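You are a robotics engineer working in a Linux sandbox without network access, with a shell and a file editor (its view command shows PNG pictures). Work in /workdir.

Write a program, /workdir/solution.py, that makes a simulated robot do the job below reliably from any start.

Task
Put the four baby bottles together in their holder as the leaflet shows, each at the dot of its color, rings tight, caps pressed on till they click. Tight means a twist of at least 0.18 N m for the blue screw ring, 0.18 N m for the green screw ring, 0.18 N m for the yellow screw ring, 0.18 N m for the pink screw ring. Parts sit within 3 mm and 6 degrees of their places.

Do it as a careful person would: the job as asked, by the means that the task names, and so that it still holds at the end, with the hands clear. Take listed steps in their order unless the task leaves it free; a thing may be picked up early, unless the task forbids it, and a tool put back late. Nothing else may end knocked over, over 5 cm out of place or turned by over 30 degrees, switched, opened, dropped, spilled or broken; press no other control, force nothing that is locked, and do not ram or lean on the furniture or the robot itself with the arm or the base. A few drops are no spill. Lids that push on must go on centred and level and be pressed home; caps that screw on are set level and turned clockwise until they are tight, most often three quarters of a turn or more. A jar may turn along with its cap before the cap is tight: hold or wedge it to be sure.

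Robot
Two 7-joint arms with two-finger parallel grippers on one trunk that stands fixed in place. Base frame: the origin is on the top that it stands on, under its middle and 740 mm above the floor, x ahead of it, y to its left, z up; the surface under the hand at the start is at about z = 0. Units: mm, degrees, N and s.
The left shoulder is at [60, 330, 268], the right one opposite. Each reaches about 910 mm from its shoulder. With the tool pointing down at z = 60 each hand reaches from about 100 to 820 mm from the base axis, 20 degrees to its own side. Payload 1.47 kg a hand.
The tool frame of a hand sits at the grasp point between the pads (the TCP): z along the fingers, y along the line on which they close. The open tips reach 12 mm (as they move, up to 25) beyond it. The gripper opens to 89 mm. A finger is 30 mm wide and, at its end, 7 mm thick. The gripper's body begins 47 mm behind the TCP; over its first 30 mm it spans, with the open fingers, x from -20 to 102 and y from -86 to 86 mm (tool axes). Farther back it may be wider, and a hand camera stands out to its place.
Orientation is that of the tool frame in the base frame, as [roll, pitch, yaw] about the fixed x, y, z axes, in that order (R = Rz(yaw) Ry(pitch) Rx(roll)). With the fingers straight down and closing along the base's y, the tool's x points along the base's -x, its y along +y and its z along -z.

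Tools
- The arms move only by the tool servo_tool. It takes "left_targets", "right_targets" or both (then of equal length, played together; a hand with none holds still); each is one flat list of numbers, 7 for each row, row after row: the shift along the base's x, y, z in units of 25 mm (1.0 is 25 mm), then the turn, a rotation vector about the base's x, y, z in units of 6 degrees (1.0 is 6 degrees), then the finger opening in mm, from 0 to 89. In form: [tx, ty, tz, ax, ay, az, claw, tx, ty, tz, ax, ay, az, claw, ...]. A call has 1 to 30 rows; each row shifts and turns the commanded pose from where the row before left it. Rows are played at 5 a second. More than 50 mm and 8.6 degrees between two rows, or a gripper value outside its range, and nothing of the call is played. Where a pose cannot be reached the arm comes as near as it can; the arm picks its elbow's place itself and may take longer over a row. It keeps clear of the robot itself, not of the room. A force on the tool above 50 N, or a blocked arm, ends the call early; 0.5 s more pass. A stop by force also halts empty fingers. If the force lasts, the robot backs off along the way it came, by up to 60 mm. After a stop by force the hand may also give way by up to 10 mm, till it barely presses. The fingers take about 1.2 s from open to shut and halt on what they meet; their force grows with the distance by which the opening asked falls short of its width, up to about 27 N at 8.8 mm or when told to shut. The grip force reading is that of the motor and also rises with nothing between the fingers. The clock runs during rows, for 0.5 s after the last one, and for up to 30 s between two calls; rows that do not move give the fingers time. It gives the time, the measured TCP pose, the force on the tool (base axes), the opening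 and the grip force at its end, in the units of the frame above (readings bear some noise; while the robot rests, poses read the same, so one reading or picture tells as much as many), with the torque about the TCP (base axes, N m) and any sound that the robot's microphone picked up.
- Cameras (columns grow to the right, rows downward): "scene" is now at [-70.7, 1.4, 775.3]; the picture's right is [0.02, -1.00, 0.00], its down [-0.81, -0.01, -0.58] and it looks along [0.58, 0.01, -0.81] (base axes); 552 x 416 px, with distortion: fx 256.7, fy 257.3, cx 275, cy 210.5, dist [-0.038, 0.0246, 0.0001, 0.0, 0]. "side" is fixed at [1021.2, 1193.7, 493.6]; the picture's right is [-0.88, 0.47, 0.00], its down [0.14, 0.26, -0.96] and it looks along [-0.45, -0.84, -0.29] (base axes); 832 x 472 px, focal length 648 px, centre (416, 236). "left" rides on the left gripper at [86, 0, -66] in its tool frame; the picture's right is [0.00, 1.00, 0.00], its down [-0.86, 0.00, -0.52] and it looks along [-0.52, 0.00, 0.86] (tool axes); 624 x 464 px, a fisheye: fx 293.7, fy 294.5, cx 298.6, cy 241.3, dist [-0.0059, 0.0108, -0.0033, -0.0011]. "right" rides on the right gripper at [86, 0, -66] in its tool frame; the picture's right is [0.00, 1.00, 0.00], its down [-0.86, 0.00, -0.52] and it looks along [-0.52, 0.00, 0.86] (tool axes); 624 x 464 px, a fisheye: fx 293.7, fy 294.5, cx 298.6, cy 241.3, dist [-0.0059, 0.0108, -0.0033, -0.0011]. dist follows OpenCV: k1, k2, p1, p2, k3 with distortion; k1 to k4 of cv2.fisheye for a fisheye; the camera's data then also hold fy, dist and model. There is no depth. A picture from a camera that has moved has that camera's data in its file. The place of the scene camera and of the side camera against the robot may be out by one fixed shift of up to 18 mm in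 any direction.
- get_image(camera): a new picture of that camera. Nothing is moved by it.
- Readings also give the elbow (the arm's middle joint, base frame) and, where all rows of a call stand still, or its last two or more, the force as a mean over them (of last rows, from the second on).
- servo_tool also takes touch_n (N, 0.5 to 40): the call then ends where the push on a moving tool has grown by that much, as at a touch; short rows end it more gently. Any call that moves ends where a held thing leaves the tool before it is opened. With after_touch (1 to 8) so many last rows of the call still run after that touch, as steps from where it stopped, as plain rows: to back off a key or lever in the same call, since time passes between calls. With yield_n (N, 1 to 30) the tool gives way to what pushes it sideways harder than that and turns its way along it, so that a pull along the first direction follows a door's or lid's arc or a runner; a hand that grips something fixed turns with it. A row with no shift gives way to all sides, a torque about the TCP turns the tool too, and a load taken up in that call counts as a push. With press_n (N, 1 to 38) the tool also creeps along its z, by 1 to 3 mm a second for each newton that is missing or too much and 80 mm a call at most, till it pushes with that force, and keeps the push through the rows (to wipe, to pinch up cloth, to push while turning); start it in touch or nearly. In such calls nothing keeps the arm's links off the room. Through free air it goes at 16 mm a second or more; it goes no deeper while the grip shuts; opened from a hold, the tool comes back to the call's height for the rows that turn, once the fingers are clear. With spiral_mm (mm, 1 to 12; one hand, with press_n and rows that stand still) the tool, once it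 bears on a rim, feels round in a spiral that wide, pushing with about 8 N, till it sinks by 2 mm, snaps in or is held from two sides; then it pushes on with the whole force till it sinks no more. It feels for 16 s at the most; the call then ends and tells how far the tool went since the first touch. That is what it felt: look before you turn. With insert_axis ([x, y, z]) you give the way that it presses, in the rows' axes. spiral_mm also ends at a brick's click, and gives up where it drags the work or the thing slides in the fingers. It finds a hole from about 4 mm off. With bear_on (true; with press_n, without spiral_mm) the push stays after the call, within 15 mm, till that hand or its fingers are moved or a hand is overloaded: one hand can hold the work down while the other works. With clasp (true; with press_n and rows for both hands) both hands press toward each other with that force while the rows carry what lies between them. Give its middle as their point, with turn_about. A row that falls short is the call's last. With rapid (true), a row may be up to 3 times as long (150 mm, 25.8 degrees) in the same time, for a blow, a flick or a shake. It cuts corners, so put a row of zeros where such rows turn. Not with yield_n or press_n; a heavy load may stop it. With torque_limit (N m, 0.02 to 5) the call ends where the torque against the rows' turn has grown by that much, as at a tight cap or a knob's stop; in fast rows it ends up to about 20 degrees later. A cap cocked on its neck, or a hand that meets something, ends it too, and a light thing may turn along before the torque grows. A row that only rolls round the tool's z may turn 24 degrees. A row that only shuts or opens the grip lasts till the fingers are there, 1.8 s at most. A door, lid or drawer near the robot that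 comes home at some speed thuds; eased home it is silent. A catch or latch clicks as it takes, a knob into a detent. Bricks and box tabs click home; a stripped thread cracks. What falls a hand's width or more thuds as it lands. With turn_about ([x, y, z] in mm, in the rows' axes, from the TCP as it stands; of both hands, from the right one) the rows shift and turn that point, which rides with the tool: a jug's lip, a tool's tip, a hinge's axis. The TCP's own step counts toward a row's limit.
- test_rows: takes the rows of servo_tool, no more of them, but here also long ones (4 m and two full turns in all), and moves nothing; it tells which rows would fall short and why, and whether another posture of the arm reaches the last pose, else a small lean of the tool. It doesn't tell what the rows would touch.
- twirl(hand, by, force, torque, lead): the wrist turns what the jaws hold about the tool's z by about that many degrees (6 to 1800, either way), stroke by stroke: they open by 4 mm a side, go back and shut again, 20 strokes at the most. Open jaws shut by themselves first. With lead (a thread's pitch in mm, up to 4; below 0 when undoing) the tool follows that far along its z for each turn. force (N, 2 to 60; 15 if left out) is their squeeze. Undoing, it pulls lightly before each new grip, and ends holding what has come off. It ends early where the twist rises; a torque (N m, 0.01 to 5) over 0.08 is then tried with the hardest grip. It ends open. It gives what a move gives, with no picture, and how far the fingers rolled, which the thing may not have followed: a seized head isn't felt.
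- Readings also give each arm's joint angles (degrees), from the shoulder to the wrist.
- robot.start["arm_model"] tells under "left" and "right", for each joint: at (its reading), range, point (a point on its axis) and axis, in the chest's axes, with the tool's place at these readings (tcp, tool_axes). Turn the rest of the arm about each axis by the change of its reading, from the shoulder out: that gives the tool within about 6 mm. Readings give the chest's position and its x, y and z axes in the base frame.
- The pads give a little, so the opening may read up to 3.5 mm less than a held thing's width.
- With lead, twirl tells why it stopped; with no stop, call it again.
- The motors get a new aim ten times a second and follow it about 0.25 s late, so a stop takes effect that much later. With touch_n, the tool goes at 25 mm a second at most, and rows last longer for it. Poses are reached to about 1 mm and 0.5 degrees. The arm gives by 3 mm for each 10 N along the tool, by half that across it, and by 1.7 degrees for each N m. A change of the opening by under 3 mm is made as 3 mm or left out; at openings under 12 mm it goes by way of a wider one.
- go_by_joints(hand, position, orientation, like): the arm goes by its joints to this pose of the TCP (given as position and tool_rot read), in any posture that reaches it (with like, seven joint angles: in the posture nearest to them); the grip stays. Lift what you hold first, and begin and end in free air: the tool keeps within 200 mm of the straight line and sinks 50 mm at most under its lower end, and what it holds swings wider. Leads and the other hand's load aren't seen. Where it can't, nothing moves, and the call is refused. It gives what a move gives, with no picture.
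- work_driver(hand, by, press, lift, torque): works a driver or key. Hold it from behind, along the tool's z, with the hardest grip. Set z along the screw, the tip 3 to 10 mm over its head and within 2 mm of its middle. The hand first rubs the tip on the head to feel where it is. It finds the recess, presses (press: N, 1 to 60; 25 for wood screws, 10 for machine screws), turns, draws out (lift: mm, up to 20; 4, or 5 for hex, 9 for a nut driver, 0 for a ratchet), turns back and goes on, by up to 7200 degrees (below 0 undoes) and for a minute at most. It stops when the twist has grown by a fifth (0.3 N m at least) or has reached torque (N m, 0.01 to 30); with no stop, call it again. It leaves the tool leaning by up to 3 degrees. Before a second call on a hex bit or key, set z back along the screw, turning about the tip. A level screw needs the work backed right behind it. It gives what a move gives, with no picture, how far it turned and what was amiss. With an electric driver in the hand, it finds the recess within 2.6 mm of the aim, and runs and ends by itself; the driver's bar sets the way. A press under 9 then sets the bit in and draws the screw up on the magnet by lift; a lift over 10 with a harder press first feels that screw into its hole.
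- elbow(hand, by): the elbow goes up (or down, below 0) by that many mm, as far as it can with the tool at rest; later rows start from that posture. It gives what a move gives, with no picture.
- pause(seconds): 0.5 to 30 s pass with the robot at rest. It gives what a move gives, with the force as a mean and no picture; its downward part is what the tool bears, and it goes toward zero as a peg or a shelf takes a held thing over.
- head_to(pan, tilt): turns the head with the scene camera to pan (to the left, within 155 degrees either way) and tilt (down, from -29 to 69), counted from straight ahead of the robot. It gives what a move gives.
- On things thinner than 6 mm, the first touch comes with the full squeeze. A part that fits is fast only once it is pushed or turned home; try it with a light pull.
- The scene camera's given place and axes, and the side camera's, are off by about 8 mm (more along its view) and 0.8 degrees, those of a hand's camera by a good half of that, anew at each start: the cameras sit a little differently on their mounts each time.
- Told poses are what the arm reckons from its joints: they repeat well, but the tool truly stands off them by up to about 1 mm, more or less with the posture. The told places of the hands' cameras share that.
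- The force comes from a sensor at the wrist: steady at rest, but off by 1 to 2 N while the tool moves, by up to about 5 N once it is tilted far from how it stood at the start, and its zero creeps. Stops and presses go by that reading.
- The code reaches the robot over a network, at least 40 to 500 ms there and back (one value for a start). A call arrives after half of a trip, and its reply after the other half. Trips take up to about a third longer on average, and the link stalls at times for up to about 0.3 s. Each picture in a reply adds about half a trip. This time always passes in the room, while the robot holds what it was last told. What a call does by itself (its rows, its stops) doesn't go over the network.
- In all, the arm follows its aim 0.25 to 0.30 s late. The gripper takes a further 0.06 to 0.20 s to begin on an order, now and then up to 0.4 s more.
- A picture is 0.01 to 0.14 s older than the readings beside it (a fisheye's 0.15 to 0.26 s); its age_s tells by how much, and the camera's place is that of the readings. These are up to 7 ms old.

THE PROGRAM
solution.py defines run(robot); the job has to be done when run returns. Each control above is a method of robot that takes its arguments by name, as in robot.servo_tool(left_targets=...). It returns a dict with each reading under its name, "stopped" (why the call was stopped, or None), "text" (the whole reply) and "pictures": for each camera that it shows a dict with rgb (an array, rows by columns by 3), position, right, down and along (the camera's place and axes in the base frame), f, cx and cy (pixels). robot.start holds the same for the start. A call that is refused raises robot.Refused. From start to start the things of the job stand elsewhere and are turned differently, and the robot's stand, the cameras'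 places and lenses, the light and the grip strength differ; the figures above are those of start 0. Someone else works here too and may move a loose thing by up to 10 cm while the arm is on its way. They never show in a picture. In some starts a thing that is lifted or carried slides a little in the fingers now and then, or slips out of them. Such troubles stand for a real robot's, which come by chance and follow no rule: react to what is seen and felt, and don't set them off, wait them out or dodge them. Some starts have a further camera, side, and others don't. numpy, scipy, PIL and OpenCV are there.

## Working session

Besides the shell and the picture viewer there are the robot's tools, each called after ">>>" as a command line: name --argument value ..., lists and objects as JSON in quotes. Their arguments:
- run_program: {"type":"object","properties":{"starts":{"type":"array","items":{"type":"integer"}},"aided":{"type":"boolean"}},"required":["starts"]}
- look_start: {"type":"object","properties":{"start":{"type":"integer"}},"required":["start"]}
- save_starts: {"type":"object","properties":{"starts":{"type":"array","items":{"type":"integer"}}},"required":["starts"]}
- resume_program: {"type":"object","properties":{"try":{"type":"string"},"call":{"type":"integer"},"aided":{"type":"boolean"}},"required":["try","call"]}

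Start 0 reads:
time_s: 0.0
left_position: [401.5, 230.9, 334.1]
left_tool_rot: [-179.9, 0.2, 180.0]
left_ft_force: [-0.1, 0.1, 0.2]
left_moment: [-0.02, -0.01, 0.0]
left_finger_gap: 88.7
left_grasp_force: 0.1
left_joint angles: [83.1, -41.3, -46.4, 121.1, -28.6, 90.0, -135.2]
left_elbow: [77.9, 500.1, 512.0]
right_position: [382.0, -84.5, 346.2]
right_tool_rot: [-180.0, 0.0, 180.0]
right_ft_force: [-0.1, -0.1, 0.0]
right_moment: [0.01, -0.01, 0.0]
right_finger_gap: 88.7
right_grasp_force: 0.1
right_joint angles: [46.4, -14.3, -7.8, 112.3, -2.0, 81.9, -140.9]
right_elbow: [50.0, -350.9, 565.0]
chest position: [0.1, -0.2, 268.0]
chest axes: [[1.0, 0.0, 0.0], [0.0, 1.0, 0.0], [0.0, 0.0, 1.0]]
head pan, tilt: [0.9, 54.4]
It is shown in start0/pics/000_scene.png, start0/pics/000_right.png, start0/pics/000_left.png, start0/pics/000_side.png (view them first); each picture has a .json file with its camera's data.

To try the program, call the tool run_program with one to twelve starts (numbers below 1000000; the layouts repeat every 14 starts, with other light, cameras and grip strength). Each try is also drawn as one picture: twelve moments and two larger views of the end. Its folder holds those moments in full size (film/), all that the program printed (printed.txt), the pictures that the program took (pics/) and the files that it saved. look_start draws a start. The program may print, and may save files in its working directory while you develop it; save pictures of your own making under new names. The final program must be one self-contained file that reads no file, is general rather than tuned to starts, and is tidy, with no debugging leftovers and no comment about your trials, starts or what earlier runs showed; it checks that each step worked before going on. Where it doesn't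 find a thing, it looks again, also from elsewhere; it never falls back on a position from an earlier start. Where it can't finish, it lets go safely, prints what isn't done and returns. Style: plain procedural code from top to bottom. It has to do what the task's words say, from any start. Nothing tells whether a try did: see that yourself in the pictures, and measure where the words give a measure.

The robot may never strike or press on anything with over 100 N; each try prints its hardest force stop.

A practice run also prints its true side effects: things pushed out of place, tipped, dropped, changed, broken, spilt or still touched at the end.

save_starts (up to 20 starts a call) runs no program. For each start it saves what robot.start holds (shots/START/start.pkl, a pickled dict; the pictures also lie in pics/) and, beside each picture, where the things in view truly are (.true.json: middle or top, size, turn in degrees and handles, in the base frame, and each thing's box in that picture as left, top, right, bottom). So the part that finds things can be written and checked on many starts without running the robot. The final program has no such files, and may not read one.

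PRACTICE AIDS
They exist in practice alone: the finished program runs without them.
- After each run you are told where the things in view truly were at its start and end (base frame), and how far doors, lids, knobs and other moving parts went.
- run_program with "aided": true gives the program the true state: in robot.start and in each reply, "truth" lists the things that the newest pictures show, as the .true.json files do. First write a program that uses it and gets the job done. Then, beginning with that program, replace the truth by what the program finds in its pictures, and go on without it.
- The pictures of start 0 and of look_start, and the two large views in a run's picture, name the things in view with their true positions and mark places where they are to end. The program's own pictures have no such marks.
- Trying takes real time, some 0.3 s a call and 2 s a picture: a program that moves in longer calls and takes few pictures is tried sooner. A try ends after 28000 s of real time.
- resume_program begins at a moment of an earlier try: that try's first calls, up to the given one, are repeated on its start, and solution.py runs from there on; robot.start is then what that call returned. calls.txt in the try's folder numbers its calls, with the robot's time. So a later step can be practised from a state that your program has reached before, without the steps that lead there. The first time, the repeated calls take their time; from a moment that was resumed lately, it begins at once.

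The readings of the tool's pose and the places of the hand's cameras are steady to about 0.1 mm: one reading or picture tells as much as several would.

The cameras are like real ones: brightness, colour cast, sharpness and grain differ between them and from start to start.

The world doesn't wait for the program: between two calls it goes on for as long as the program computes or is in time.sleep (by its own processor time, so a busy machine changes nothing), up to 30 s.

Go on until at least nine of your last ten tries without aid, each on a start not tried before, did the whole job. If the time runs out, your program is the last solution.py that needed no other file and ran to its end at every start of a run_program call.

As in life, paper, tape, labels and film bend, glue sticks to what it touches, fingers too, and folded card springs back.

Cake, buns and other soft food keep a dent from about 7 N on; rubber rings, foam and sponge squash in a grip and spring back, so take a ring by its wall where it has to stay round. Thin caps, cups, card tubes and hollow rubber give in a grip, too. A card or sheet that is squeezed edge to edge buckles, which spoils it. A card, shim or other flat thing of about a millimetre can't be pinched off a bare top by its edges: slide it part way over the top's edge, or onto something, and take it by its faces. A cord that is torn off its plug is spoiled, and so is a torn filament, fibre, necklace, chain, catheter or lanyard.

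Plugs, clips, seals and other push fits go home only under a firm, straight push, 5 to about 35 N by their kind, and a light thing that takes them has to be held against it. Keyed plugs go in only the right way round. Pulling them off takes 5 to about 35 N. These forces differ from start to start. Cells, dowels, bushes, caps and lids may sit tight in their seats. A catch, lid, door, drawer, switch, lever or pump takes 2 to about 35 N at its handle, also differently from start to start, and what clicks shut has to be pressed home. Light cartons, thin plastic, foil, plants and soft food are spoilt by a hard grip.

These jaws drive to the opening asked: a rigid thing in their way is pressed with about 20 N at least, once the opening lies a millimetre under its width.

```bash
cd /workdir; ls -laR . | head -60; cat start0/pics/*.json; nproc; free -g; python3 -c "import cv2, numpy, scipy; print(cv2.__version__, numpy.__version__, scipy.__version__)"
```

```text
.:
total 16
drwxr-xr-x  4 agent agent 4096 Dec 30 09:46 .
drwxr-xr-x 22 root  root  4096 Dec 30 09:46 ..
drwxr-xr-x  2 agent agent 4096 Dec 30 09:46 pics
drwxr-xr-x  3 agent agent 4096 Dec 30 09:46 start0

./pics:
total 8
drwxr-xr-x 2 agent agent 4096 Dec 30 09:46 .
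drwxr-xr-x 4 agent agent 4096 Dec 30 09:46 ..

./start0:
total 12
drwxr-xr-x 3 agent agent 4096 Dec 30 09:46 .
drwxr-xr-x 4 agent agent 4096 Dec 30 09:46 ..
drwxr-xr-x 2 agent agent 4096 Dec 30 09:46 pics

./start0/pics:
total 1676
drwxr-xr-x 2 agent agent   4096 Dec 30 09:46 .
drwxr-xr-x 3 agent agent   4096 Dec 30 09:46 ..
-rw-r--r-- 1 agent agent    271 Jan  1  1970 000_left.json
-rw-r--r-- 1 agent agent 438535 Jan  1  1970 000_left.png
-rw-r--r-- 1 agent agent    272 Jan  1  1970 000_right.json
-rw-r--r-- 1 agent agent 428811 Jan  1  1970 000_right.png
-rw-r--r-- 1 agent agent    266 Jan  1  1970 000_scene.json
-rw-r--r-- 1 agent agent 305407 Jan  1  1970 000_scene.png
-rw-r--r-- 1 agent agent    197 Jan  1  1970 000_side.json
-rw-r--r-- 1 agent agent 508327 Jan  1  1970 000_side.png
{"position": [314.0, 231.0, 400.4], "right": [-0.0005, 1.0, -0.0011], "down": [0.8539, 0.001, 0.5205], "along": [0.5205, -0.0006, -0.8539], "f": 293.7, "cx": 298.6, "cy": 241.3, "fy": 294.5, "dist": [-0.0059, 0.0108, -0.0033, -0.0011], "model": "fisheye", "age_s": 0.203}{"position": [296.0, -84.2, 412.1], "right": [-0.0001, 1.0, -0.0004], "down": [0.8556, 0.0003, 0.5177], "along": [0.5177, -0.0003, -0.8556], "f": 293.7, "cx": 298.6, "cy": 241.3, "fy": 294.5, "dist": [-0.0059, 0.0108, -0.0033, -0.0011], "model": "fisheye", "age_s": 0.213}{"position": [-70.7, 1.4, 775.3], "right": [0.0159, -0.9999, 0.0], "down": [-0.813, -0.0129, -0.5822], "along": [0.5821, 0.0093, -0.8131], "f": 256.7, "cx": 275.0, "cy": 210.5, "fy": 257.3, "dist": [-0.038, 0.0246, 0.0001, 0.0, 0], "model": "radial", "age_s": 0.051}{"position": [1021.2, 1193.7, 493.6], "right": [-0.8803, 0.4745, 0.0], "down": [0.1398, 0.2594, -0.9556], "along": [-0.4534, -0.8412, -0.2947], "f": 648.4, "cx": 416.0, "cy": 236.0, "age_s": 0.023}2
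               total        used        free      shared  buff/cache   available
Mem:               3           0           3           0           0           3
Swap:              0           0           0
4.12.0 2.3.5 1.16.1
```

View /workdir/start0/pics/000_scene.png

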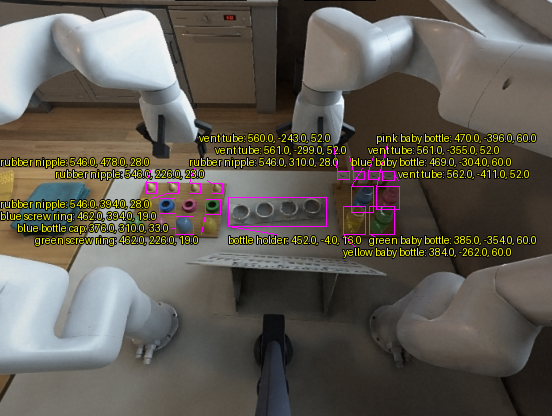

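View /workdir/start0/pics/000_right.png

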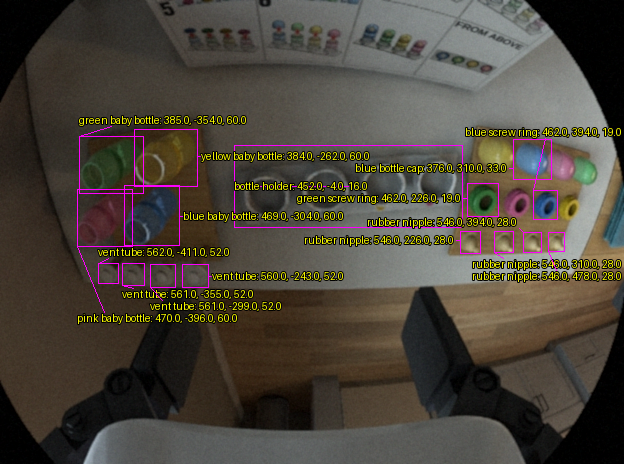

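View /workdir/start0/pics/000_left.png

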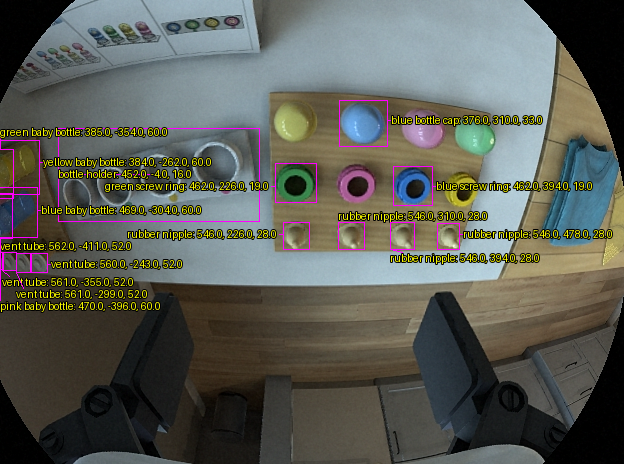

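View /workdir/start0/pics/000_side.png

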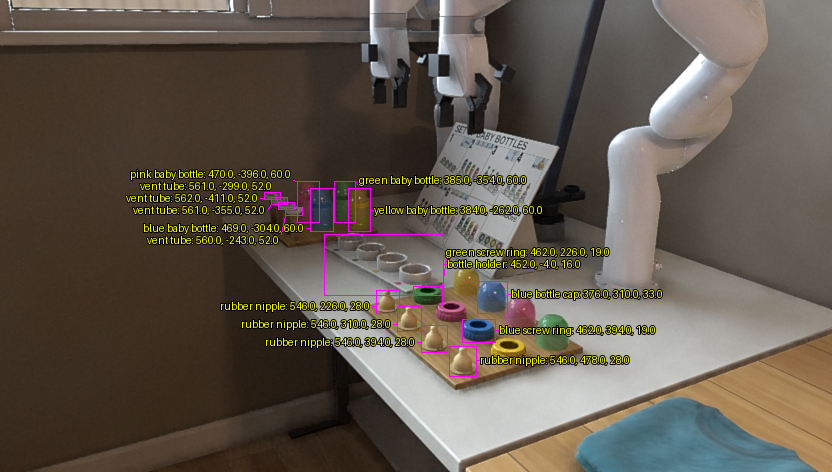

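>>> save_starts --starts '[0,1,2,3,4,5,6,7,8,9,10,11,12,13]'

```text
shots/0: start.pkl, pics/000_scene.true.json, pics/000_right.true.json, pics/000_left.true.json, pics/000_side.true.json
shots/1: start.pkl, pics/000_scene.true.json, pics/000_right.true.json, pics/000_left.true.json, pics/000_side.true.json
shots/2: start.pkl, pics/000_scene.true.json, pics/000_right.true.json, pics/000_left.true.json, pics/000_side.true.json
shots/3: start.pkl, pics/000_scene.true.json, pics/000_right.true.json, pics/000_left.true.json, pics/000_side.true.json
shots/4: start.pkl, pics/000_scene.true.json, pics/000_right.true.json, pics/000_left.true.json, pics/000_side.true.json
shots/5: start.pkl, pics/000_scene.true.json, pics/000_right.true.json, pics/000_left.true.json, pics/000_side.true.json
shots/6: start.pkl, pics/000_scene.true.json, pics/000_right.true.json, pics/000_left.true.json, pics/000_side.true.json
shots/7: start.pkl, pics/000_scene.true.json, pics/000_right.true.json, pics/000_left.true.json, pics/000_side.true.json
shots/8: start.pkl, pics/000_scene.true.json, pics/000_right.true.json, pics/000_left.true.json, pics/000_side.true.json
shots/9: start.pkl, pics/000_scene.true.json, pics/000_right.true.json, pics/000_left.true.json, pics/000_side.true.json
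shots/10: start.pkl, pics/000_scene.true.json, pics/000_right.true.json, pics/000_left.true.json, pics/000_side.true.json
shots/11: start.pkl, pics/000_scene.true.json, pics/000_right.true.json, pics/000_left.true.json, pics/000_side.true.json
shots/12: start.pkl, pics/000_scene.true.json, pics/000_right.true.json, pics/000_left.true.json, pics/000_side.true.json
shots/13: start.pkl, pics/000_scene.true.json, pics/000_right.true.json, pics/000_left.true.json, pics/000_side.true.json
```

```bash
cd /workdir; ls shots/0 shots/0/pics; cat shots/0/pics/000_scene.true.json; echo; python3 -c "
import pickle
d=pickle.load(open('shots/0/start.pkl','rb'))
for k,v in d.items():
    if k=='pictures':
        for c,p in v.items(): print(c,{a:(b if a!='rgb' else b.shape) for a,b in p.items()})
    else: print(k,repr(v))
"
```

```text
shots/0:
pics
start.pkl

shots/0/pics:
000_left.json
000_left.png
000_left.true.json
000_right.json
000_right.png
000_right.true.json
000_scene.json
000_scene.png
000_scene.true.json
000_side.json
000_side.png
000_side.true.json
{"time_s": 0.0, "things": [{"name": "bottle holder", "centre": [452.0, -4.0, 16.0], "size": [344.0, 90.0, 32.0], "yaw": 97.0, "tilt": 0, "foot_top_z": [0.0, 32.0], "box": [228, 197, 326, 226]}, {"name": "blue baby bottle", "centre": [469.0, -304.0, 60.0], "size": [54.0, 54.0, 100.0], "yaw": 91.0, "tilt": 0, "foot_top_z": [10.0, 110.0], "box": [351, 186, 373, 212]}, {"name": "vent tube", "centre": [562.0, -411.0, 52.0], "size": [40.0, 39.0, 78.0], "yaw": 91.0, "tilt": 0, "foot_top_z": [13.0, 91.0], "box": [382, 171, 394, 180]}, {"name": "rubber nipple", "centre": [546.0, 226.0, 28.0], "size": [39.0, 39.0, 36.0], "yaw": 90.0, "tilt": 0, "foot_top_z": [10.0, 46.0], "box": [211, 183, 222, 193]}, {"name": "green baby bottle", "centre":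 [385.0, -354.0, 60.0], "size": [54.0, 54.0, 100.0], "yaw": 91.0, "tilt": 0, "foot_top_z": [10.0, 110.0], "box": [369, 206, 394, 234]}, {"name": "vent tube", "centre": [561.0, -355.0, 52.0], "size": [40.0, 39.0, 78.0], "yaw": 91.0, "tilt": 0, "foot_top_z": [13.0, 91.0], "box": [368, 171, 379, 179]}, {"name": "rubber nipple", "centre": [546.0, 310.0, 28.0], "size": [39.0, 39.0, 36.0], "yaw": 90.0, "tilt": 0, "foot_top_z": [10.0, 46.0], "box": [189, 183, 200, 193]}, {"name": "yellow baby bottle", "centre": [384.0, -262.0, 60.0], "size": [54.0, 54.0, 100.0], "yaw": 91.0, "tilt": 0, "foot_top_z": [10.0, 110.0], "box": [343, 206, 365, 234]}, {"name": "vent tube", "centre": [561.0, -299.0, 52.0], "size": [40.0, 39.0, 78.0], "yaw": 91.0, "tilt": 0, "foot_top_z": [13.0, 91.0], "box": [353, 171, 364, 179]}, {"name": "rubber nipple", "centre": [546.0, 394.0, 28.0], "size": [39.0, 39.0, 36.0], "yaw": 90.0, "tilt": 0, "foot_top_z": [10.0, 46.0], "box": [167, 182, 178, 193]}, {"name": "pink baby bottle", "centre": [470.0, -396.0, 60.0], "size": [54.0, 54.0, 100.0], "yaw": 91.0, "tilt": 0, "foot_top_z": [10.0, 110.0], "box": [376, 186, 399, 209]}, {"name": "vent tube", "centre": [560.0, -243.0, 52.0], "size": [40.0, 39.0, 78.0], "yaw": 91.0, "tilt": 0, "foot_top_z": [13.0, 91.0], "box": [337, 171, 349, 179]}, {"name": "rubber nipple", "centre": [546.0, 478.0, 28.0], "size": [39.0, 39.0, 36.0], "yaw": 90.0, "tilt": 0, "foot_top_z": [10.0, 46.0], "box": [146, 182, 156, 193]}, {"name": "blue screw ring", "centre": [462.0, 394.0, 19.0], "size": [52.0, 52.0, 18.0], "yaw": 90.0, "tilt": 0, "foot_top_z": [10.0, 29.0], "box": [159, 198, 175, 213]}, {"name": "blue bottle cap", "centre": [376.0, 310.0, 33.0], "size": [53.0, 53.0, 46.0], "yaw": 90.0, "tilt": 0, "foot_top_z": [10.0, 56.0], "box":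 [175, 216, 193, 234]}, {"name": "green screw ring", "centre": [462.0, 226.0, 19.0], "size": [52.0, 52.0, 18.0], "yaw": 90.0, "tilt": 0, "foot_top_z": [10.0, 29.0], "box": [205, 199, 220, 214]}]}
stopped None
text 'time_s: 0.0\nleft_position: [401.5, 230.9, 334.1]\nleft_tool_rot: [-179.9, 0.2, 180.0]\nleft_ft_force: [-0.1, 0.1, 0.2]\nleft_moment: [-0.02, -0.01, 0.0]\nleft_finger_gap: 88.7\nleft_grasp_force: 0.1\nleft_joint angles: [83.1, -41.3, -46.4, 121.1, -28.6, 90.0, -135.2]\nleft_elbow: [77.9, 500.1, 512.0]\nright_position: [382.0, -84.5, 346.2]\nright_tool_rot: [-180.0, 0.0, 180.0]\nright_ft_force: [-0.1, -0.1, 0.0]\nright_moment: [0.01, -0.01, 0.0]\nright_finger_gap: 88.7\nright_grasp_force: 0.1\nright_joint angles: [46.4, -14.3, -7.8, 112.3, -2.0, 81.9, -140.9]\nright_elbow: [50.0, -350.9, 565.0]\nchest position: [0.1, -0.2, 268.0]\nchest axes: [[1.0, 0.0, 0.0], [0.0, 1.0, 0.0], [0.0, 0.0, 1.0]]\nhead pan, tilt: [0.9, 54.4]'
time_s 0.0
left_position [401.5, 230.9, 334.1]
left_tool_rot [-179.9, 0.2, 180.0]
left_ft_force [-0.1, 0.1, 0.2]
left_moment [-0.02, -0.01, 0.0]
left_finger_gap 88.7
left_grasp_force 0.1
left_joint angles [83.1, -41.3, -46.4, 121.1, -28.6, 90.0, -135.2]
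left_elbow [77.9, 500.1, 512.0]
right_position [382.0, -84.5, 346.2]
right_tool_rot [-180.0, 0.0, 180.0]
right_ft_force [-0.1, -0.1, 0.0]
right_moment [0.01, -0.01, 0.0]
right_finger_gap 88.7
right_grasp_force 0.1
right_joint angles [46.4, -14.3, -7.8, 112.3, -2.0, 81.9, -140.9]
right_elbow [50.0, -350.9, 565.0]
chest position [0.1, -0.2, 268.0]
chest axes [[1.0, 0.0, 0.0], [0.0, 1.0, 0.0], [0.0, 0.0, 1.0]]
head pan, tilt [0.9, 54.4]
scene {'position': array([-70.7,   1.4, 775.3]), 'right': array([ 0.0159, -0.9999,  0.    ]), 'down': array([-0.813 , -0.0129, -0.5822]), 'along': array([ 0.5821,  0.0093, -0.8131]), 'f': 256.7, 'cx': 275.0, 'cy': 210.5, 'fy': 257.3, 'dist': array([-0.038 ,  0.0246,  0.0001,  0.    ,  0.    ]), 'model': 'radial', 'age_s': 0.051, 'rgb': (416, 552, 3)}
right {'position': array([296. , -84.2, 412.1]), 'right': array([-1.e-04,  1.e+00, -4.e-04]), 'down': array([8.556e-01, 3.000e-04, 5.177e-01]), 'along': array([ 5.177e-01, -3.000e-04, -8.556e-01]), 'f': 293.7, 'cx': 298.6, 'cy': 241.3, 'fy': 294.5, 'dist': array([-0.0059,  0.0108, -0.0033, -0.0011]), 'model': 'fisheye', 'age_s': 0.213, 'rgb': (464, 624, 3)}
left {'position': array([314. , 231. , 400.4]), 'right': array([-5.0e-04,  1.0e+00, -1.1e-03]), 'down': array([0.8539, 0.001 , 0.5205]), 'along': array([ 5.205e-01, -6.000e-04, -8.539e-01]), 'f': 293.7, 'cx': 298.6, 'cy': 241.3, 'fy': 294.5, 'dist': array([-0.0059,  0.0108, -0.0033, -0.0011]), 'model': 'fisheye', 'age_s': 0.203, 'rgb': (464, 624, 3)}
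side {'position': array([1021.2, 1193.7,  493.6]), 'right': array([-0.8803,  0.4745,  0.    ]), 'down': array([ 0.1398,  0.2594, -0.9556]), 'along': array([-0.4534, -0.8412, -0.2947]), 'f': 648.4, 'cx': 416.0, 'cy': 236.0, 'age_s': 0.023, 'rgb': (472, 832, 3)}
arm_model {'left': {'at': [83.12, -41.34, -46.36, 121.09, -28.64, 89.98, -135.17], 'range': [[-175.0, 175.0], [-116.0, 118.0], [-175.0, 175.0], [-3.0, 181.0], [-175.0, 175.0], [-95.0, 178.0], [-175.0, 175.0]], 'point': [[60.0, 330.0, 0.0], [60.0, 330.0, 0.0], [36.8, 522.1, 220.0], [77.8, 499.7, 244.0], [346.7, 284.6, 312.9], [346.7, 284.6, 312.9], [400.9, 230.9, 216.2]], 'axis': [[0.0, 0.0, -1.0], [0.9928, 0.1197, 0.0], [0.0791, -0.6558, -0.7508], [0.6201, 0.6221, -0.478], [-0.7092, 0.705, -0.0026], [0.705, 0.7092, 0.0014], [-0.0031, 0.0012, 1.0]], 'slides': [False, False, False, False, False, False, False], 'tcp': [401.4, 230.8, 66.4], 'tool_axes': [[-1.0, 0.0, -0.0031], [0.0, 1.0, -0.0012], [0.0031, -0.0012, -1.0]]}, 'right': {'at': [46.4, -14.29, -7.81, 112.32, -1.97, 81.89, -140.9], 'range': [[-175.0, 175.0], [-116.0, 118.0], [-175.0, 175.0], [-3.0, 181.0], [-175.0, 175.0], [-95.0, 178.0], [-175.0, 175.0]], 'point': [[60.0, -330.0, 0.0], [60.0, -330.0, 0.0], [10.1, -382.4, 284.0], [50.0, -350.8, 296.8], [323.3, -132.1, 324.9], [323.3, -132.1, 324.9], [382.3, -84.2, 227.9]], 'axis': [[0.0, 0.0, 1.0], [-0.7241, 0.6896, 0.0], [-0.1703, -0.1788, 0.969], [-0.6266, 0.7786, 0.0336], [0.7682, 0.6243, -0.1417], [-0.6307, 0.776, -0.0005], [-0.0002, -0.0008, -1.0]], 'slides': [False, False, False, False, False, False, False], 'tcp': [382.3, -84.3, 78.1], 'tool_axes': [[-1.0, -0.0001, 0.0002], [-0.0001, 1.0, -0.0008], [-0.0002, -0.0008, -1.0]]}}
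```

```bash
cd /workdir; mkdir -p v; python3 -c "
import cv2, numpy as np
for cam in ['scene','side','left','right']:
  for a in range(0,14,6):
    ims=[cv2.imread(f'shots/{s}/pics/000_{cam}.png') for s in range(a,min(a+6,14))]
    while len(ims)<6: ims.append(np.zeros_like(ims[0]))
    m=np.vstack([np.hstack(ims[:3]),np.hstack(ims[3:])])
    cv2.imwrite(f'v/m_{cam}_{a}.png',m)
"
```

```text
(no output)
```

View /workdir/v/m_scene_0.png

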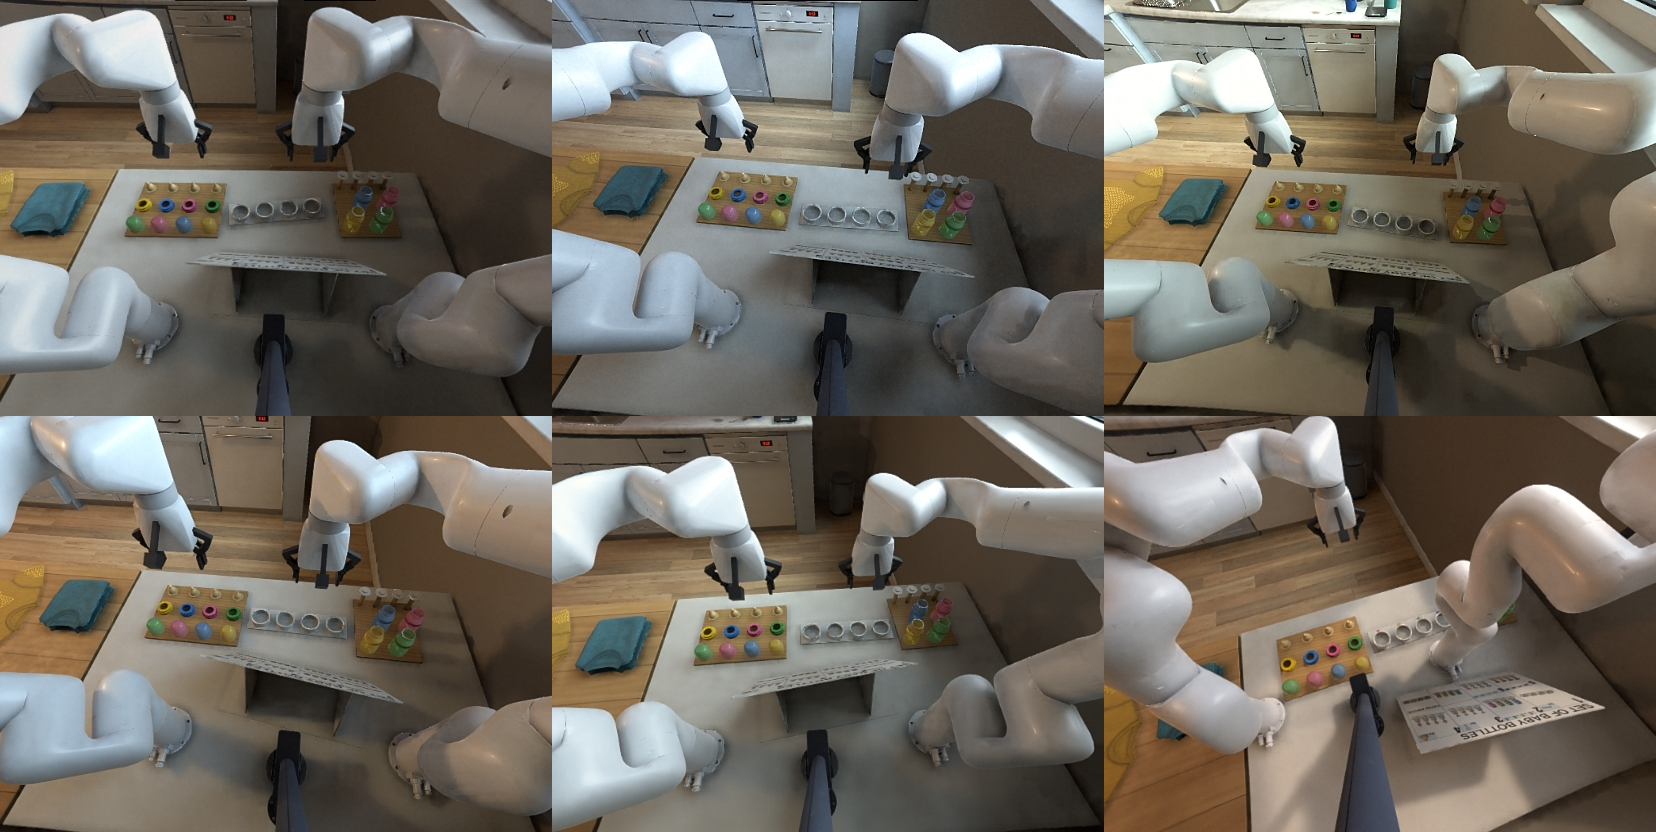

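View /workdir/v/m_scene_6.png

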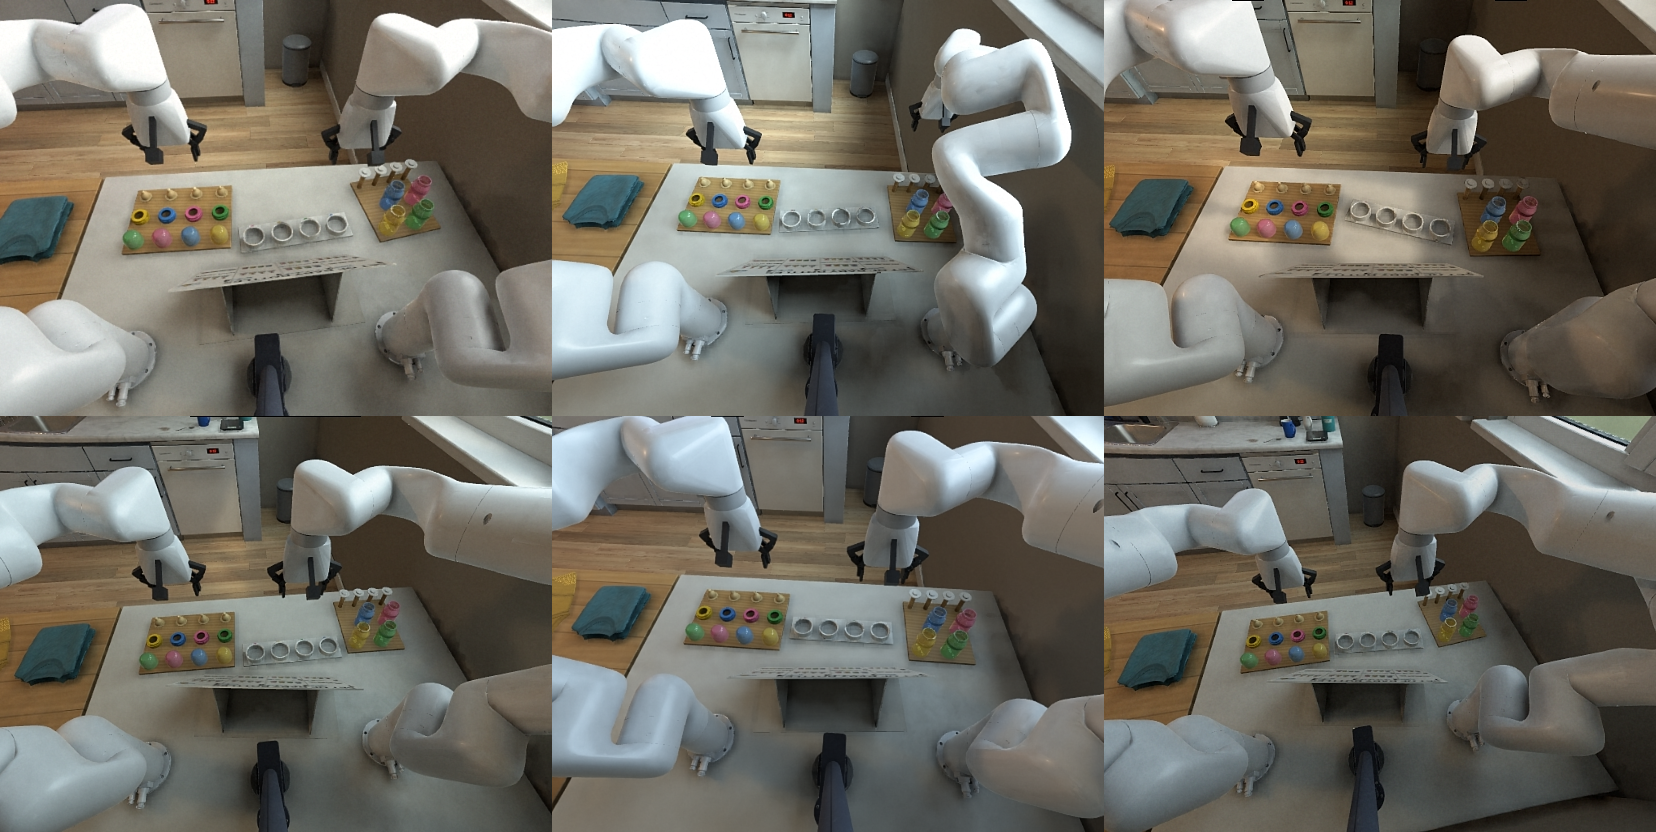

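```bash
cd /workdir; python3 -c "
import json,pickle
for s in range(14):
    th={}
    for cam in ['scene','side','left','right']:
        for t in json.load(open(f'shots/{s}/pics/000_{cam}.true.json'))['things']:
            th[(t['name'],tuple(t['centre']))]=t
    d=pickle.load(open(f'shots/{s}/start.pkl','rb'))
    print('START',s,d['left_position'],d['right_position'],d['chest position'],d['head pan, tilt'], d['arm_model']['left']['point'][0], d['pictures']['scene']['position'])
    out={}
    for k in sorted(th):
        t=th[k]; out.setdefault(t['name'],[]).append([int(x) for x in t['centre']]+[int(t['yaw'])])
    print('  ',{k.replace('baby ','').replace('screw ','').replace('bottle cap','cap'):v for k,v in out.items()})
    print('  sizes', sorted({(t['name'].split()[-1],tuple(t['size'])) for t in th.values()}))
"
```

```text
START 0 [401.5, 230.9, 334.1] [382.0, -84.5, 346.2] [0.1, -0.2, 268.0] [0.9, 54.4] [60.0, 330.0, 0.0] [-70.7   1.4 775.3]
   {'blue bottle': [[469, -304, 60, 91]], 'blue cap': [[376, 310, 33, 90]], 'blue ring': [[462, 394, 19, 90]], 'bottle holder': [[452, -4, 16, 97]], 'green bottle': [[385, -354, 60, 91]], 'green ring': [[462, 226, 19, 90]], 'pink bottle': [[470, -396, 60, 91]], 'rubber nipple': [[546, 226, 28, 90], [546, 310, 28, 90], [546, 394, 28, 90], [546, 478, 28, 90]], 'vent tube': [[560, -243, 52, 91], [561, -355, 52, 91], [561, -299, 52, 91], [562, -411, 52, 91]], 'yellow bottle': [[384, -262, 60, 91]]}
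  sizes [('bottle', (54.0, 54.0, 100.0)), ('cap', (53.0, 53.0, 46.0)), ('holder', (344.0, 90.0, 32.0)), ('nipple', (39.0, 39.0, 36.0)), ('ring', (52.0, 52.0, 18.0)), ('tube', (40.0, 39.0, 78.0))]
START 1 [471.7, 339.4, 251.3] [380.7, -92.1, 298.5] [0.0, -0.0, 268.0] [6.3, 55.6] [60.0, 330.0, 0.0] [-72.9   9.6 773.3]
   {'blue bottle': [[471, -303, 60, 90]], 'blue cap': [[376, 310, 33, 90]], 'blue ring': [[462, 394, 19, 90]], 'bottle holder': [[417, -18, 16, 91]], 'green bottle': [[388, -352, 60, 90]], 'green ring': [[462, 226, 19, 90]], 'pink bottle': [[472, -395, 60, 90]], 'rubber nipple': [[546, 226, 28, 90], [546, 310, 28, 90], [546, 394, 28, 90], [546, 478, 28, 90]], 'vent tube': [[563, -299, 52, 90], [563, -243, 52, 90], [564, -411, 52, 90], [564, -355, 52, 90]], 'yellow bottle': [[387, -260, 60, 90]]}
  sizes [('bottle', (54.0, 54.0, 100.0)), ('cap', (53.0, 53.0, 46.0)), ('holder', (344.0, 90.0, 32.0)), ('nipple', (39.0, 39.0, 36.0)), ('ring', (52.0, 52.0, 18.0)), ('tube', (40.0, 39.0, 78.0))]
START 2 [422.2, 326.7, 290.8] [478.1, -113.0, 272.8] [-0.1, 0.1, 268.2] [4.1, 55.6] [60.0, 330.0, 0.0] [-72.7   6.3 773.4]
   {'blue bottle': [[457, -307, 60, 91]], 'blue cap': [[376, 310, 33, 90]], 'blue ring': [[462, 394, 19, 90]], 'bottle holder': [[404, -15, 16, 83]], 'green bottle': [[374, -357, 60, 91]], 'green ring': [[462, 226, 19, 90]], 'pink bottle': [[459, -399, 60, 91]], 'rubber nipple': [[546, 226, 28, 90], [546, 310, 28, 90], [546, 394, 28, 90], [546, 478, 28, 90]], 'vent tube': [[547, -246, 52, 91], [549, -301, 52, 91], [550, -357, 52, 91], [551, -413, 52, 91]], 'yellow bottle': [[372, -265, 60, 91]]}
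  sizes [('bottle', (54.0, 54.0, 100.0)), ('cap', (53.0, 53.0, 46.0)), ('holder', (344.0, 90.0, 32.0)), ('nipple', (39.0, 39.0, 36.0)), ('ring', (52.0, 52.0, 18.0)), ('tube', (40.0, 39.0, 78.0))]
START 3 [366.8, 282.4, 346.3] [389.2, -33.8, 300.8] [0.1, -0.0, 268.0] [6.0, 55.7] [60.0, 330.0, 0.0] [-73.1   9.2 773.2]
   {'blue bottle': [[463, -282, 60, 89]], 'blue cap': [[376, 310, 33, 90]], 'blue ring': [[462, 394, 19, 90]], 'bottle holder': [[456, -1, 16, 89]], 'green bottle': [[378, -329, 60, 89]], 'green ring': [[462, 226, 19, 90]], 'pink bottle': [[462, -374, 60, 89]], 'rubber nipple': [[546, 226, 28, 90], [546, 310, 28, 90], [546, 394, 28, 90], [546, 478, 28, 90]], 'vent tube': [[554, -391, 52, 89], [554, -335, 52, 89], [555, -279, 52, 89], [555, -223, 52, 89]], 'yellow bottle': [[379, -237, 60, 89]]}
  sizes [('bottle', (54.0, 54.0, 100.0)), ('cap', (53.0, 53.0, 46.0)), ('holder', (344.0, 90.0, 32.0)), ('nipple', (39.0, 39.0, 36.0)), ('ring', (52.0, 52.0, 18.0)), ('tube', (40.0, 39.0, 78.0))]
START 4 [366.9, 137.1, 330.9] [429.2, -173.6, 266.5] [0.1, 0.1, 268.2] [-4.7, 54.5] [60.0, 330.0, 0.0] [-71.2  -7.3 775. ]
   {'blue bottle': [[460, -400, 60, 91]], 'blue cap': [[376, 210, 33, 90]], 'blue ring': [[462, 294, 19, 90]], 'bottle holder': [[434, -130, 16, 89]], 'green bottle': [[377, -449, 60, 91]], 'green ring': [[462, 126, 19, 90]], 'pink bottle': [[461, -492, 60, 91]], 'rubber nipple': [[546, 126, 28, 90], [546, 210, 28, 90], [546, 294, 28, 90], [546, 378, 28, 90]], 'vent tube': [[551, -339, 52, 91], [552, -395, 52, 91], [553, -507, 52, 91], [553, -451, 52, 91]], 'yellow bottle': [[376, -357, 60, 91]]}
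  sizes [('bottle', (54.0, 54.0, 100.0)), ('cap', (53.0, 53.0, 46.0)), ('holder', (344.0, 90.0, 32.0)), ('nipple', (39.0, 39.0, 36.0)), ('ring', (52.0, 52.0, 18.0)), ('tube', (40.0, 39.0, 78.0))]
START 5 [456.0, -78.5, 288.3] [68.0, -730.6, 293.9] [0.2, -0.0, 268.1] [-18.2, 64.5] [60.0, 330.0, 0.0] [-90.1 -23.  760.9]
   {'blue bottle': [[223, -549, 60, 86]], 'blue cap': [[126, 60, 33, 90]], 'blue ring': [[212, 144, 19, 90]], 'bottle holder': [[198, -252, 16, 90]], 'green bottle': [[136, -591, 60, 86]], 'green ring': [[212, -24, 19, 90]], 'pink bottle': [[217, -640, 60, 86]], 'rubber nipple': [[296, -24, 28, 90], [296, 60, 28, 90], [296, 144, 28, 90], [296, 228, 28, 90]], 'vent tube': [[307, -663, 52, 86], [311, -607, 52, 86], [315, -551, 52, 86], [319, -495, 52, 86]], 'yellow bottle': [[142, -499, 60, 86]]}
  sizes [('bottle', (54.0, 54.0, 100.0)), ('cap', (53.0, 53.0, 46.0)), ('holder', (344.0, 90.0, 32.0)), ('nipple', (39.0, 39.0, 36.0)), ('ring', (52.0, 52.0, 18.0)), ('tube', (40.0, 39.0, 78.0))]
START 6 [424.0, 185.0, 305.0] [403.6, -226.3, 291.1] [0.2, 0.1, 267.9] [-4.5, 55.1] [60.0, 330.0, 0.0] [-71.9  -6.9 774.1]
   {'blue bottle': [[458, -418, 60, 99]], 'blue cap': [[376, 210, 33, 90]], 'blue ring': [[462, 294, 19, 90]], 'bottle holder': [[381, -104, 16, 96]], 'green bottle': [[383, -479, 60, 99]], 'green ring': [[462, 126, 19, 90]], 'pink bottle': [[473, -509, 60, 99]], 'rubber nipple': [[546, 126, 28, 90], [546, 210, 28, 90], [546, 294, 28, 90], [546, 378, 28, 90]], 'vent tube': [[539, -344, 52, 99], [548, -399, 52, 99], [557, -454, 52, 99], [566, -509, 52, 99]], 'yellow bottle': [[368, -388, 60, 99]]}
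  sizes [('bottle', (54.0, 54.0, 100.0)), ('cap', (53.0, 53.0, 46.0)), ('holder', (344.0, 90.0, 32.0)), ('nipple', (39.0, 39.0, 36.0)), ('ring', (52.0, 52.0, 18.0)), ('tube', (40.0, 39.0, 78.0))]
START 7 [391.2, 247.2, 307.4] [665.5, -329.9, 216.7] [-0.0, -0.1, 268.1] [2.5, 55.2] [60.0, 330.0, 0.0] [-71.9   3.8 774. ]
   {'blue bottle': [[456, -306, 60, 90]], 'blue cap': [[376, 310, 33, 90]], 'blue ring': [[462, 394, 19, 90]], 'bottle holder': [[411, -1, 16, 96]], 'green bottle': [[373, -355, 60, 90]], 'green ring': [[462, 226, 19, 90]], 'pink bottle': [[457, -398, 60, 90]], 'rubber nipple': [[546, 226, 28, 90], [546, 310, 28, 90], [546, 394, 28, 90], [546, 478, 28, 90]], 'vent tube': [[548, -301, 52, 90], [548, -245, 52, 90], [549, -413, 52, 90], [549, -357, 52, 90]], 'yellow bottle': [[372, -263, 60, 90]]}
  sizes [('bottle', (54.0, 54.0, 100.0)), ('cap', (53.0, 53.0, 46.0)), ('holder', (344.0, 90.0, 32.0)), ('nipple', (39.0, 39.0, 36.0)), ('ring', (52.0, 52.0, 18.0)), ('tube', (40.0, 39.0, 78.0))]
START 8 [382.3, 260.5, 350.3] [449.1, -112.2, 262.2] [0.1, -0.2, 268.0] [4.1, 54.6] [60.0, 330.0, 0.0] [-71.2   6.4 774.9]
   {'blue bottle': [[450, -299, 60, 93]], 'blue cap': [[376, 310, 33, 90]], 'blue ring': [[462, 394, 19, 90]], 'bottle holder': [[438, -16, 16, 78]], 'green bottle': [[369, -352, 60, 93]], 'green ring': [[462, 226, 19, 90]], 'pink bottle': [[456, -391, 60, 93]], 'rubber nipple': [[546, 226, 28, 90], [546, 310, 28, 90], [546, 394, 28, 90], [546, 478, 28, 90]], 'vent tube': [[538, -234, 52, 93], [542, -290, 52, 93], [545, -346, 52, 93], [549, -401, 52, 93]], 'yellow bottle': [[364, -260, 60, 93]]}
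  sizes [('bottle', (54.0, 54.0, 100.0)), ('cap', (53.0, 53.0, 46.0)), ('holder', (344.0, 90.0, 32.0)), ('nipple', (39.0, 39.0, 36.0)), ('ring', (52.0, 52.0, 18.0)), ('tube', (40.0, 39.0, 78.0))]
START 9 [416.5, 201.6, 302.0] [373.8, -114.6, 316.9] [0.0, -0.0, 268.1] [-5.3, 53.6] [60.0, 330.0, 0.0] [-70.   -8.2 776.5]
   {'blue bottle': [[473, -387, 60, 89]], 'blue cap': [[376, 210, 33, 90]], 'blue ring': [[462, 294, 19, 90]], 'bottle holder': [[384, -108, 16, 91]], 'green bottle': [[389, -434, 60, 89]], 'green ring': [[462, 126, 19, 90]], 'pink bottle': [[472, -479, 60, 89]], 'rubber nipple': [[546, 126, 28, 90], [546, 210, 28, 90], [546, 294, 28, 90], [546, 378, 28, 90]], 'vent tube': [[564, -497, 52, 89], [564, -441, 52, 89], [565, -385, 52, 89], [566, -329, 52, 89]], 'yellow bottle': [[390, -342, 60, 89]]}
  sizes [('bottle', (54.0, 54.0, 100.0)), ('cap', (53.0, 53.0, 46.0)), ('holder', (344.0, 90.0, 32.0)), ('nipple', (39.0, 39.0, 36.0)), ('ring', (52.0, 52.0, 18.0)), ('tube', (40.0, 39.0, 78.0))]
START 10 [398.3, 236.0, 328.4] [382.0, -87.8, 318.1] [-0.1, -0.0, 268.1] [3.8, 55.5] [60.0, 330.0, 0.0] [-72.4   5.8 773.6]
   {'blue bottle': [[452, -305, 60, 89]], 'blue cap': [[376, 310, 33, 90]], 'blue ring': [[462, 394, 19, 90]], 'bottle holder': [[430, -5, 16, 90]], 'green bottle': [[368, -353, 60, 89]], 'green ring': [[462, 226, 19, 90]], 'pink bottle': [[451, -397, 60, 89]], 'rubber nipple': [[546, 226, 28, 90], [546, 310, 28, 90], [546, 394, 28, 90], [546, 478, 28, 90]], 'vent tube': [[543, -414, 52, 89], [544, -358, 52, 89], [544, -302, 52, 89], [545, -246, 52, 89]], 'yellow bottle': [[368, -261, 60, 89]]}
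  sizes [('bottle', (54.0, 54.0, 100.0)), ('cap', (53.0, 53.0, 46.0)), ('holder', (344.0, 90.0, 32.0)), ('nipple', (39.0, 39.0, 36.0)), ('ring', (52.0, 52.0, 18.0)), ('tube', (40.0, 39.0, 78.0))]
START 11 [436.2, 154.6, 270.5] [353.8, -170.2, 331.8] [-0.0, -0.1, 268.0] [-8.9, 55.1] [60.0, 330.0, 0.0] [-72.7 -13.7 774.2]
   {'blue bottle': [[457, -396, 60, 95]], 'blue cap': [[376, 210, 33, 90]], 'blue ring': [[462, 294, 19, 90]], 'bottle holder': [[395, -101, 16, 85]], 'green bottle': [[377, -451, 60, 95]], 'green ring': [[462, 126, 19, 90]], 'pink bottle': [[465, -488, 60, 95]], 'rubber nipple': [[546, 126, 28, 90], [546, 210, 28, 90], [546, 294, 28, 90], [546, 378, 28, 90]], 'vent tube': [[543, -329, 52, 95], [548, -384, 52, 95], [553, -440, 52, 95], [558, -496, 52, 95]], 'yellow bottle': [[369, -360, 60, 95]]}
  sizes [('bottle', (54.0, 54.0, 100.0)), ('cap', (53.0, 53.0, 46.0)), ('holder', (344.0, 90.0, 32.0)), ('nipple', (39.0, 39.0, 36.0)), ('ring', (52.0, 52.0, 18.0)), ('tube', (40.0, 39.0, 78.0))]
START 12 [390.8, 247.4, 318.8] [447.6, -117.2, 279.1] [-0.0, -0.1, 268.1] [0.1, 55.0] [60.0, 330.0, 0.0] [-7.160e+01  2.000e-01  7.742e+02]
   {'blue bottle': [[447, -297, 60, 92]], 'blue cap': [[376, 310, 33, 90]], 'blue ring': [[462, 394, 19, 90]], 'bottle holder': [[367, -18, 16, 98]], 'green bottle': [[365, -348, 60, 92]], 'green ring': [[462, 226, 19, 90]], 'pink bottle': [[451, -389, 60, 92]], 'rubber nipple': [[546, 226, 28, 90], [546, 310, 28, 90], [546, 394, 28, 90], [546, 478, 28, 90]], 'vent tube': [[536, -233, 52, 92], [539, -289, 52, 92], [541, -345, 52, 92], [543, -401, 52, 92]], 'yellow bottle': [[361, -256, 60, 92]]}
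  sizes [('bottle', (54.0, 54.0, 100.0)), ('cap', (53.0, 53.0, 46.0)), ('holder', (344.0, 90.0, 32.0)), ('nipple', (39.0, 39.0, 36.0)), ('ring', (52.0, 52.0, 18.0)), ('tube', (40.0, 39.0, 78.0))]
START 13 [393.5, 243.8, 325.2] [454.8, -86.0, 266.2] [0.0, 0.0, 268.2] [2.6, 55.4] [60.0, 330.0, 0.0] [-72.3   3.9 773.6]
   {'blue bottle': [[450, -308, 60, 92]], 'blue cap': [[376, 310, 33, 90]], 'blue ring': [[462, 394, 19, 90]], 'bottle holder': [[403, -16, 16, 78]], 'green bottle': [[368, -359, 60, 92]], 'green ring': [[462, 226, 19, 90]], 'pink bottle': [[453, -400, 60, 92]], 'rubber nipple': [[546, 226, 28, 90], [546, 310, 28, 90], [546, 394, 28, 90], [546, 478, 28, 90]], 'vent tube': [[540, -245, 52, 92], [542, -301, 52, 92], [544, -357, 52, 92], [546, -413, 52, 92]], 'yellow bottle': [[365, -267, 60, 92]]}
  sizes [('bottle', (54.0, 54.0, 100.0)), ('cap', (53.0, 53.0, 46.0)), ('holder', (344.0, 90.0, 32.0)), ('nipple', (39.0, 39.0, 36.0)), ('ring', (52.0, 52.0, 18.0)), ('tube', (40.0, 39.0, 78.0))]
```

>>> look_start --start 5

```text
time_s: 0.0
left_position: [456.0, -78.5, 288.3]
left_tool_rot: [-180.0, 0.0, 180.0]
left_ft_force: [-0.1, 0.1, -0.1]
left_moment: [-0.01, -0.01, 0.0]
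left_finger_gap: 88.9
left_grasp_force: 0.1
left_joint angles: [42.5, 18.4, 4.2, 83.5, -1.3, 78.2, -133.3]
left_elbow: [161.9, 231.1, 530.1]
right_position: [68.0, -730.6, 293.9]
right_tool_rot: [-180.0, 0.0, 180.0]
right_ft_force: [0.0, -0.1, 0.1]
right_moment: [0.01, 0.0, 0.0]
right_finger_gap: 88.9
right_grasp_force: 0.0
right_joint angles: [-79.8, -15.3, -8.0, 121.8, -2.2, 73.3, 93.1]
right_elbow: [47.9, -305.0, 563.9]
chest position: [0.2, -0.0, 268.1]
chest axes: [[1.0, -0.0002, 0.0], [0.0002, 1.0, 0.0], [0.0, 0.0, 1.0]]
head pan, tilt: [-18.2, 64.5]
pictures: runs/002_start5/pics/000_scene.png, runs/002_start5/pics/000_right.png, runs/002_start5/pics/000_left.png, runs/002_start5/pics/000_side.png
```

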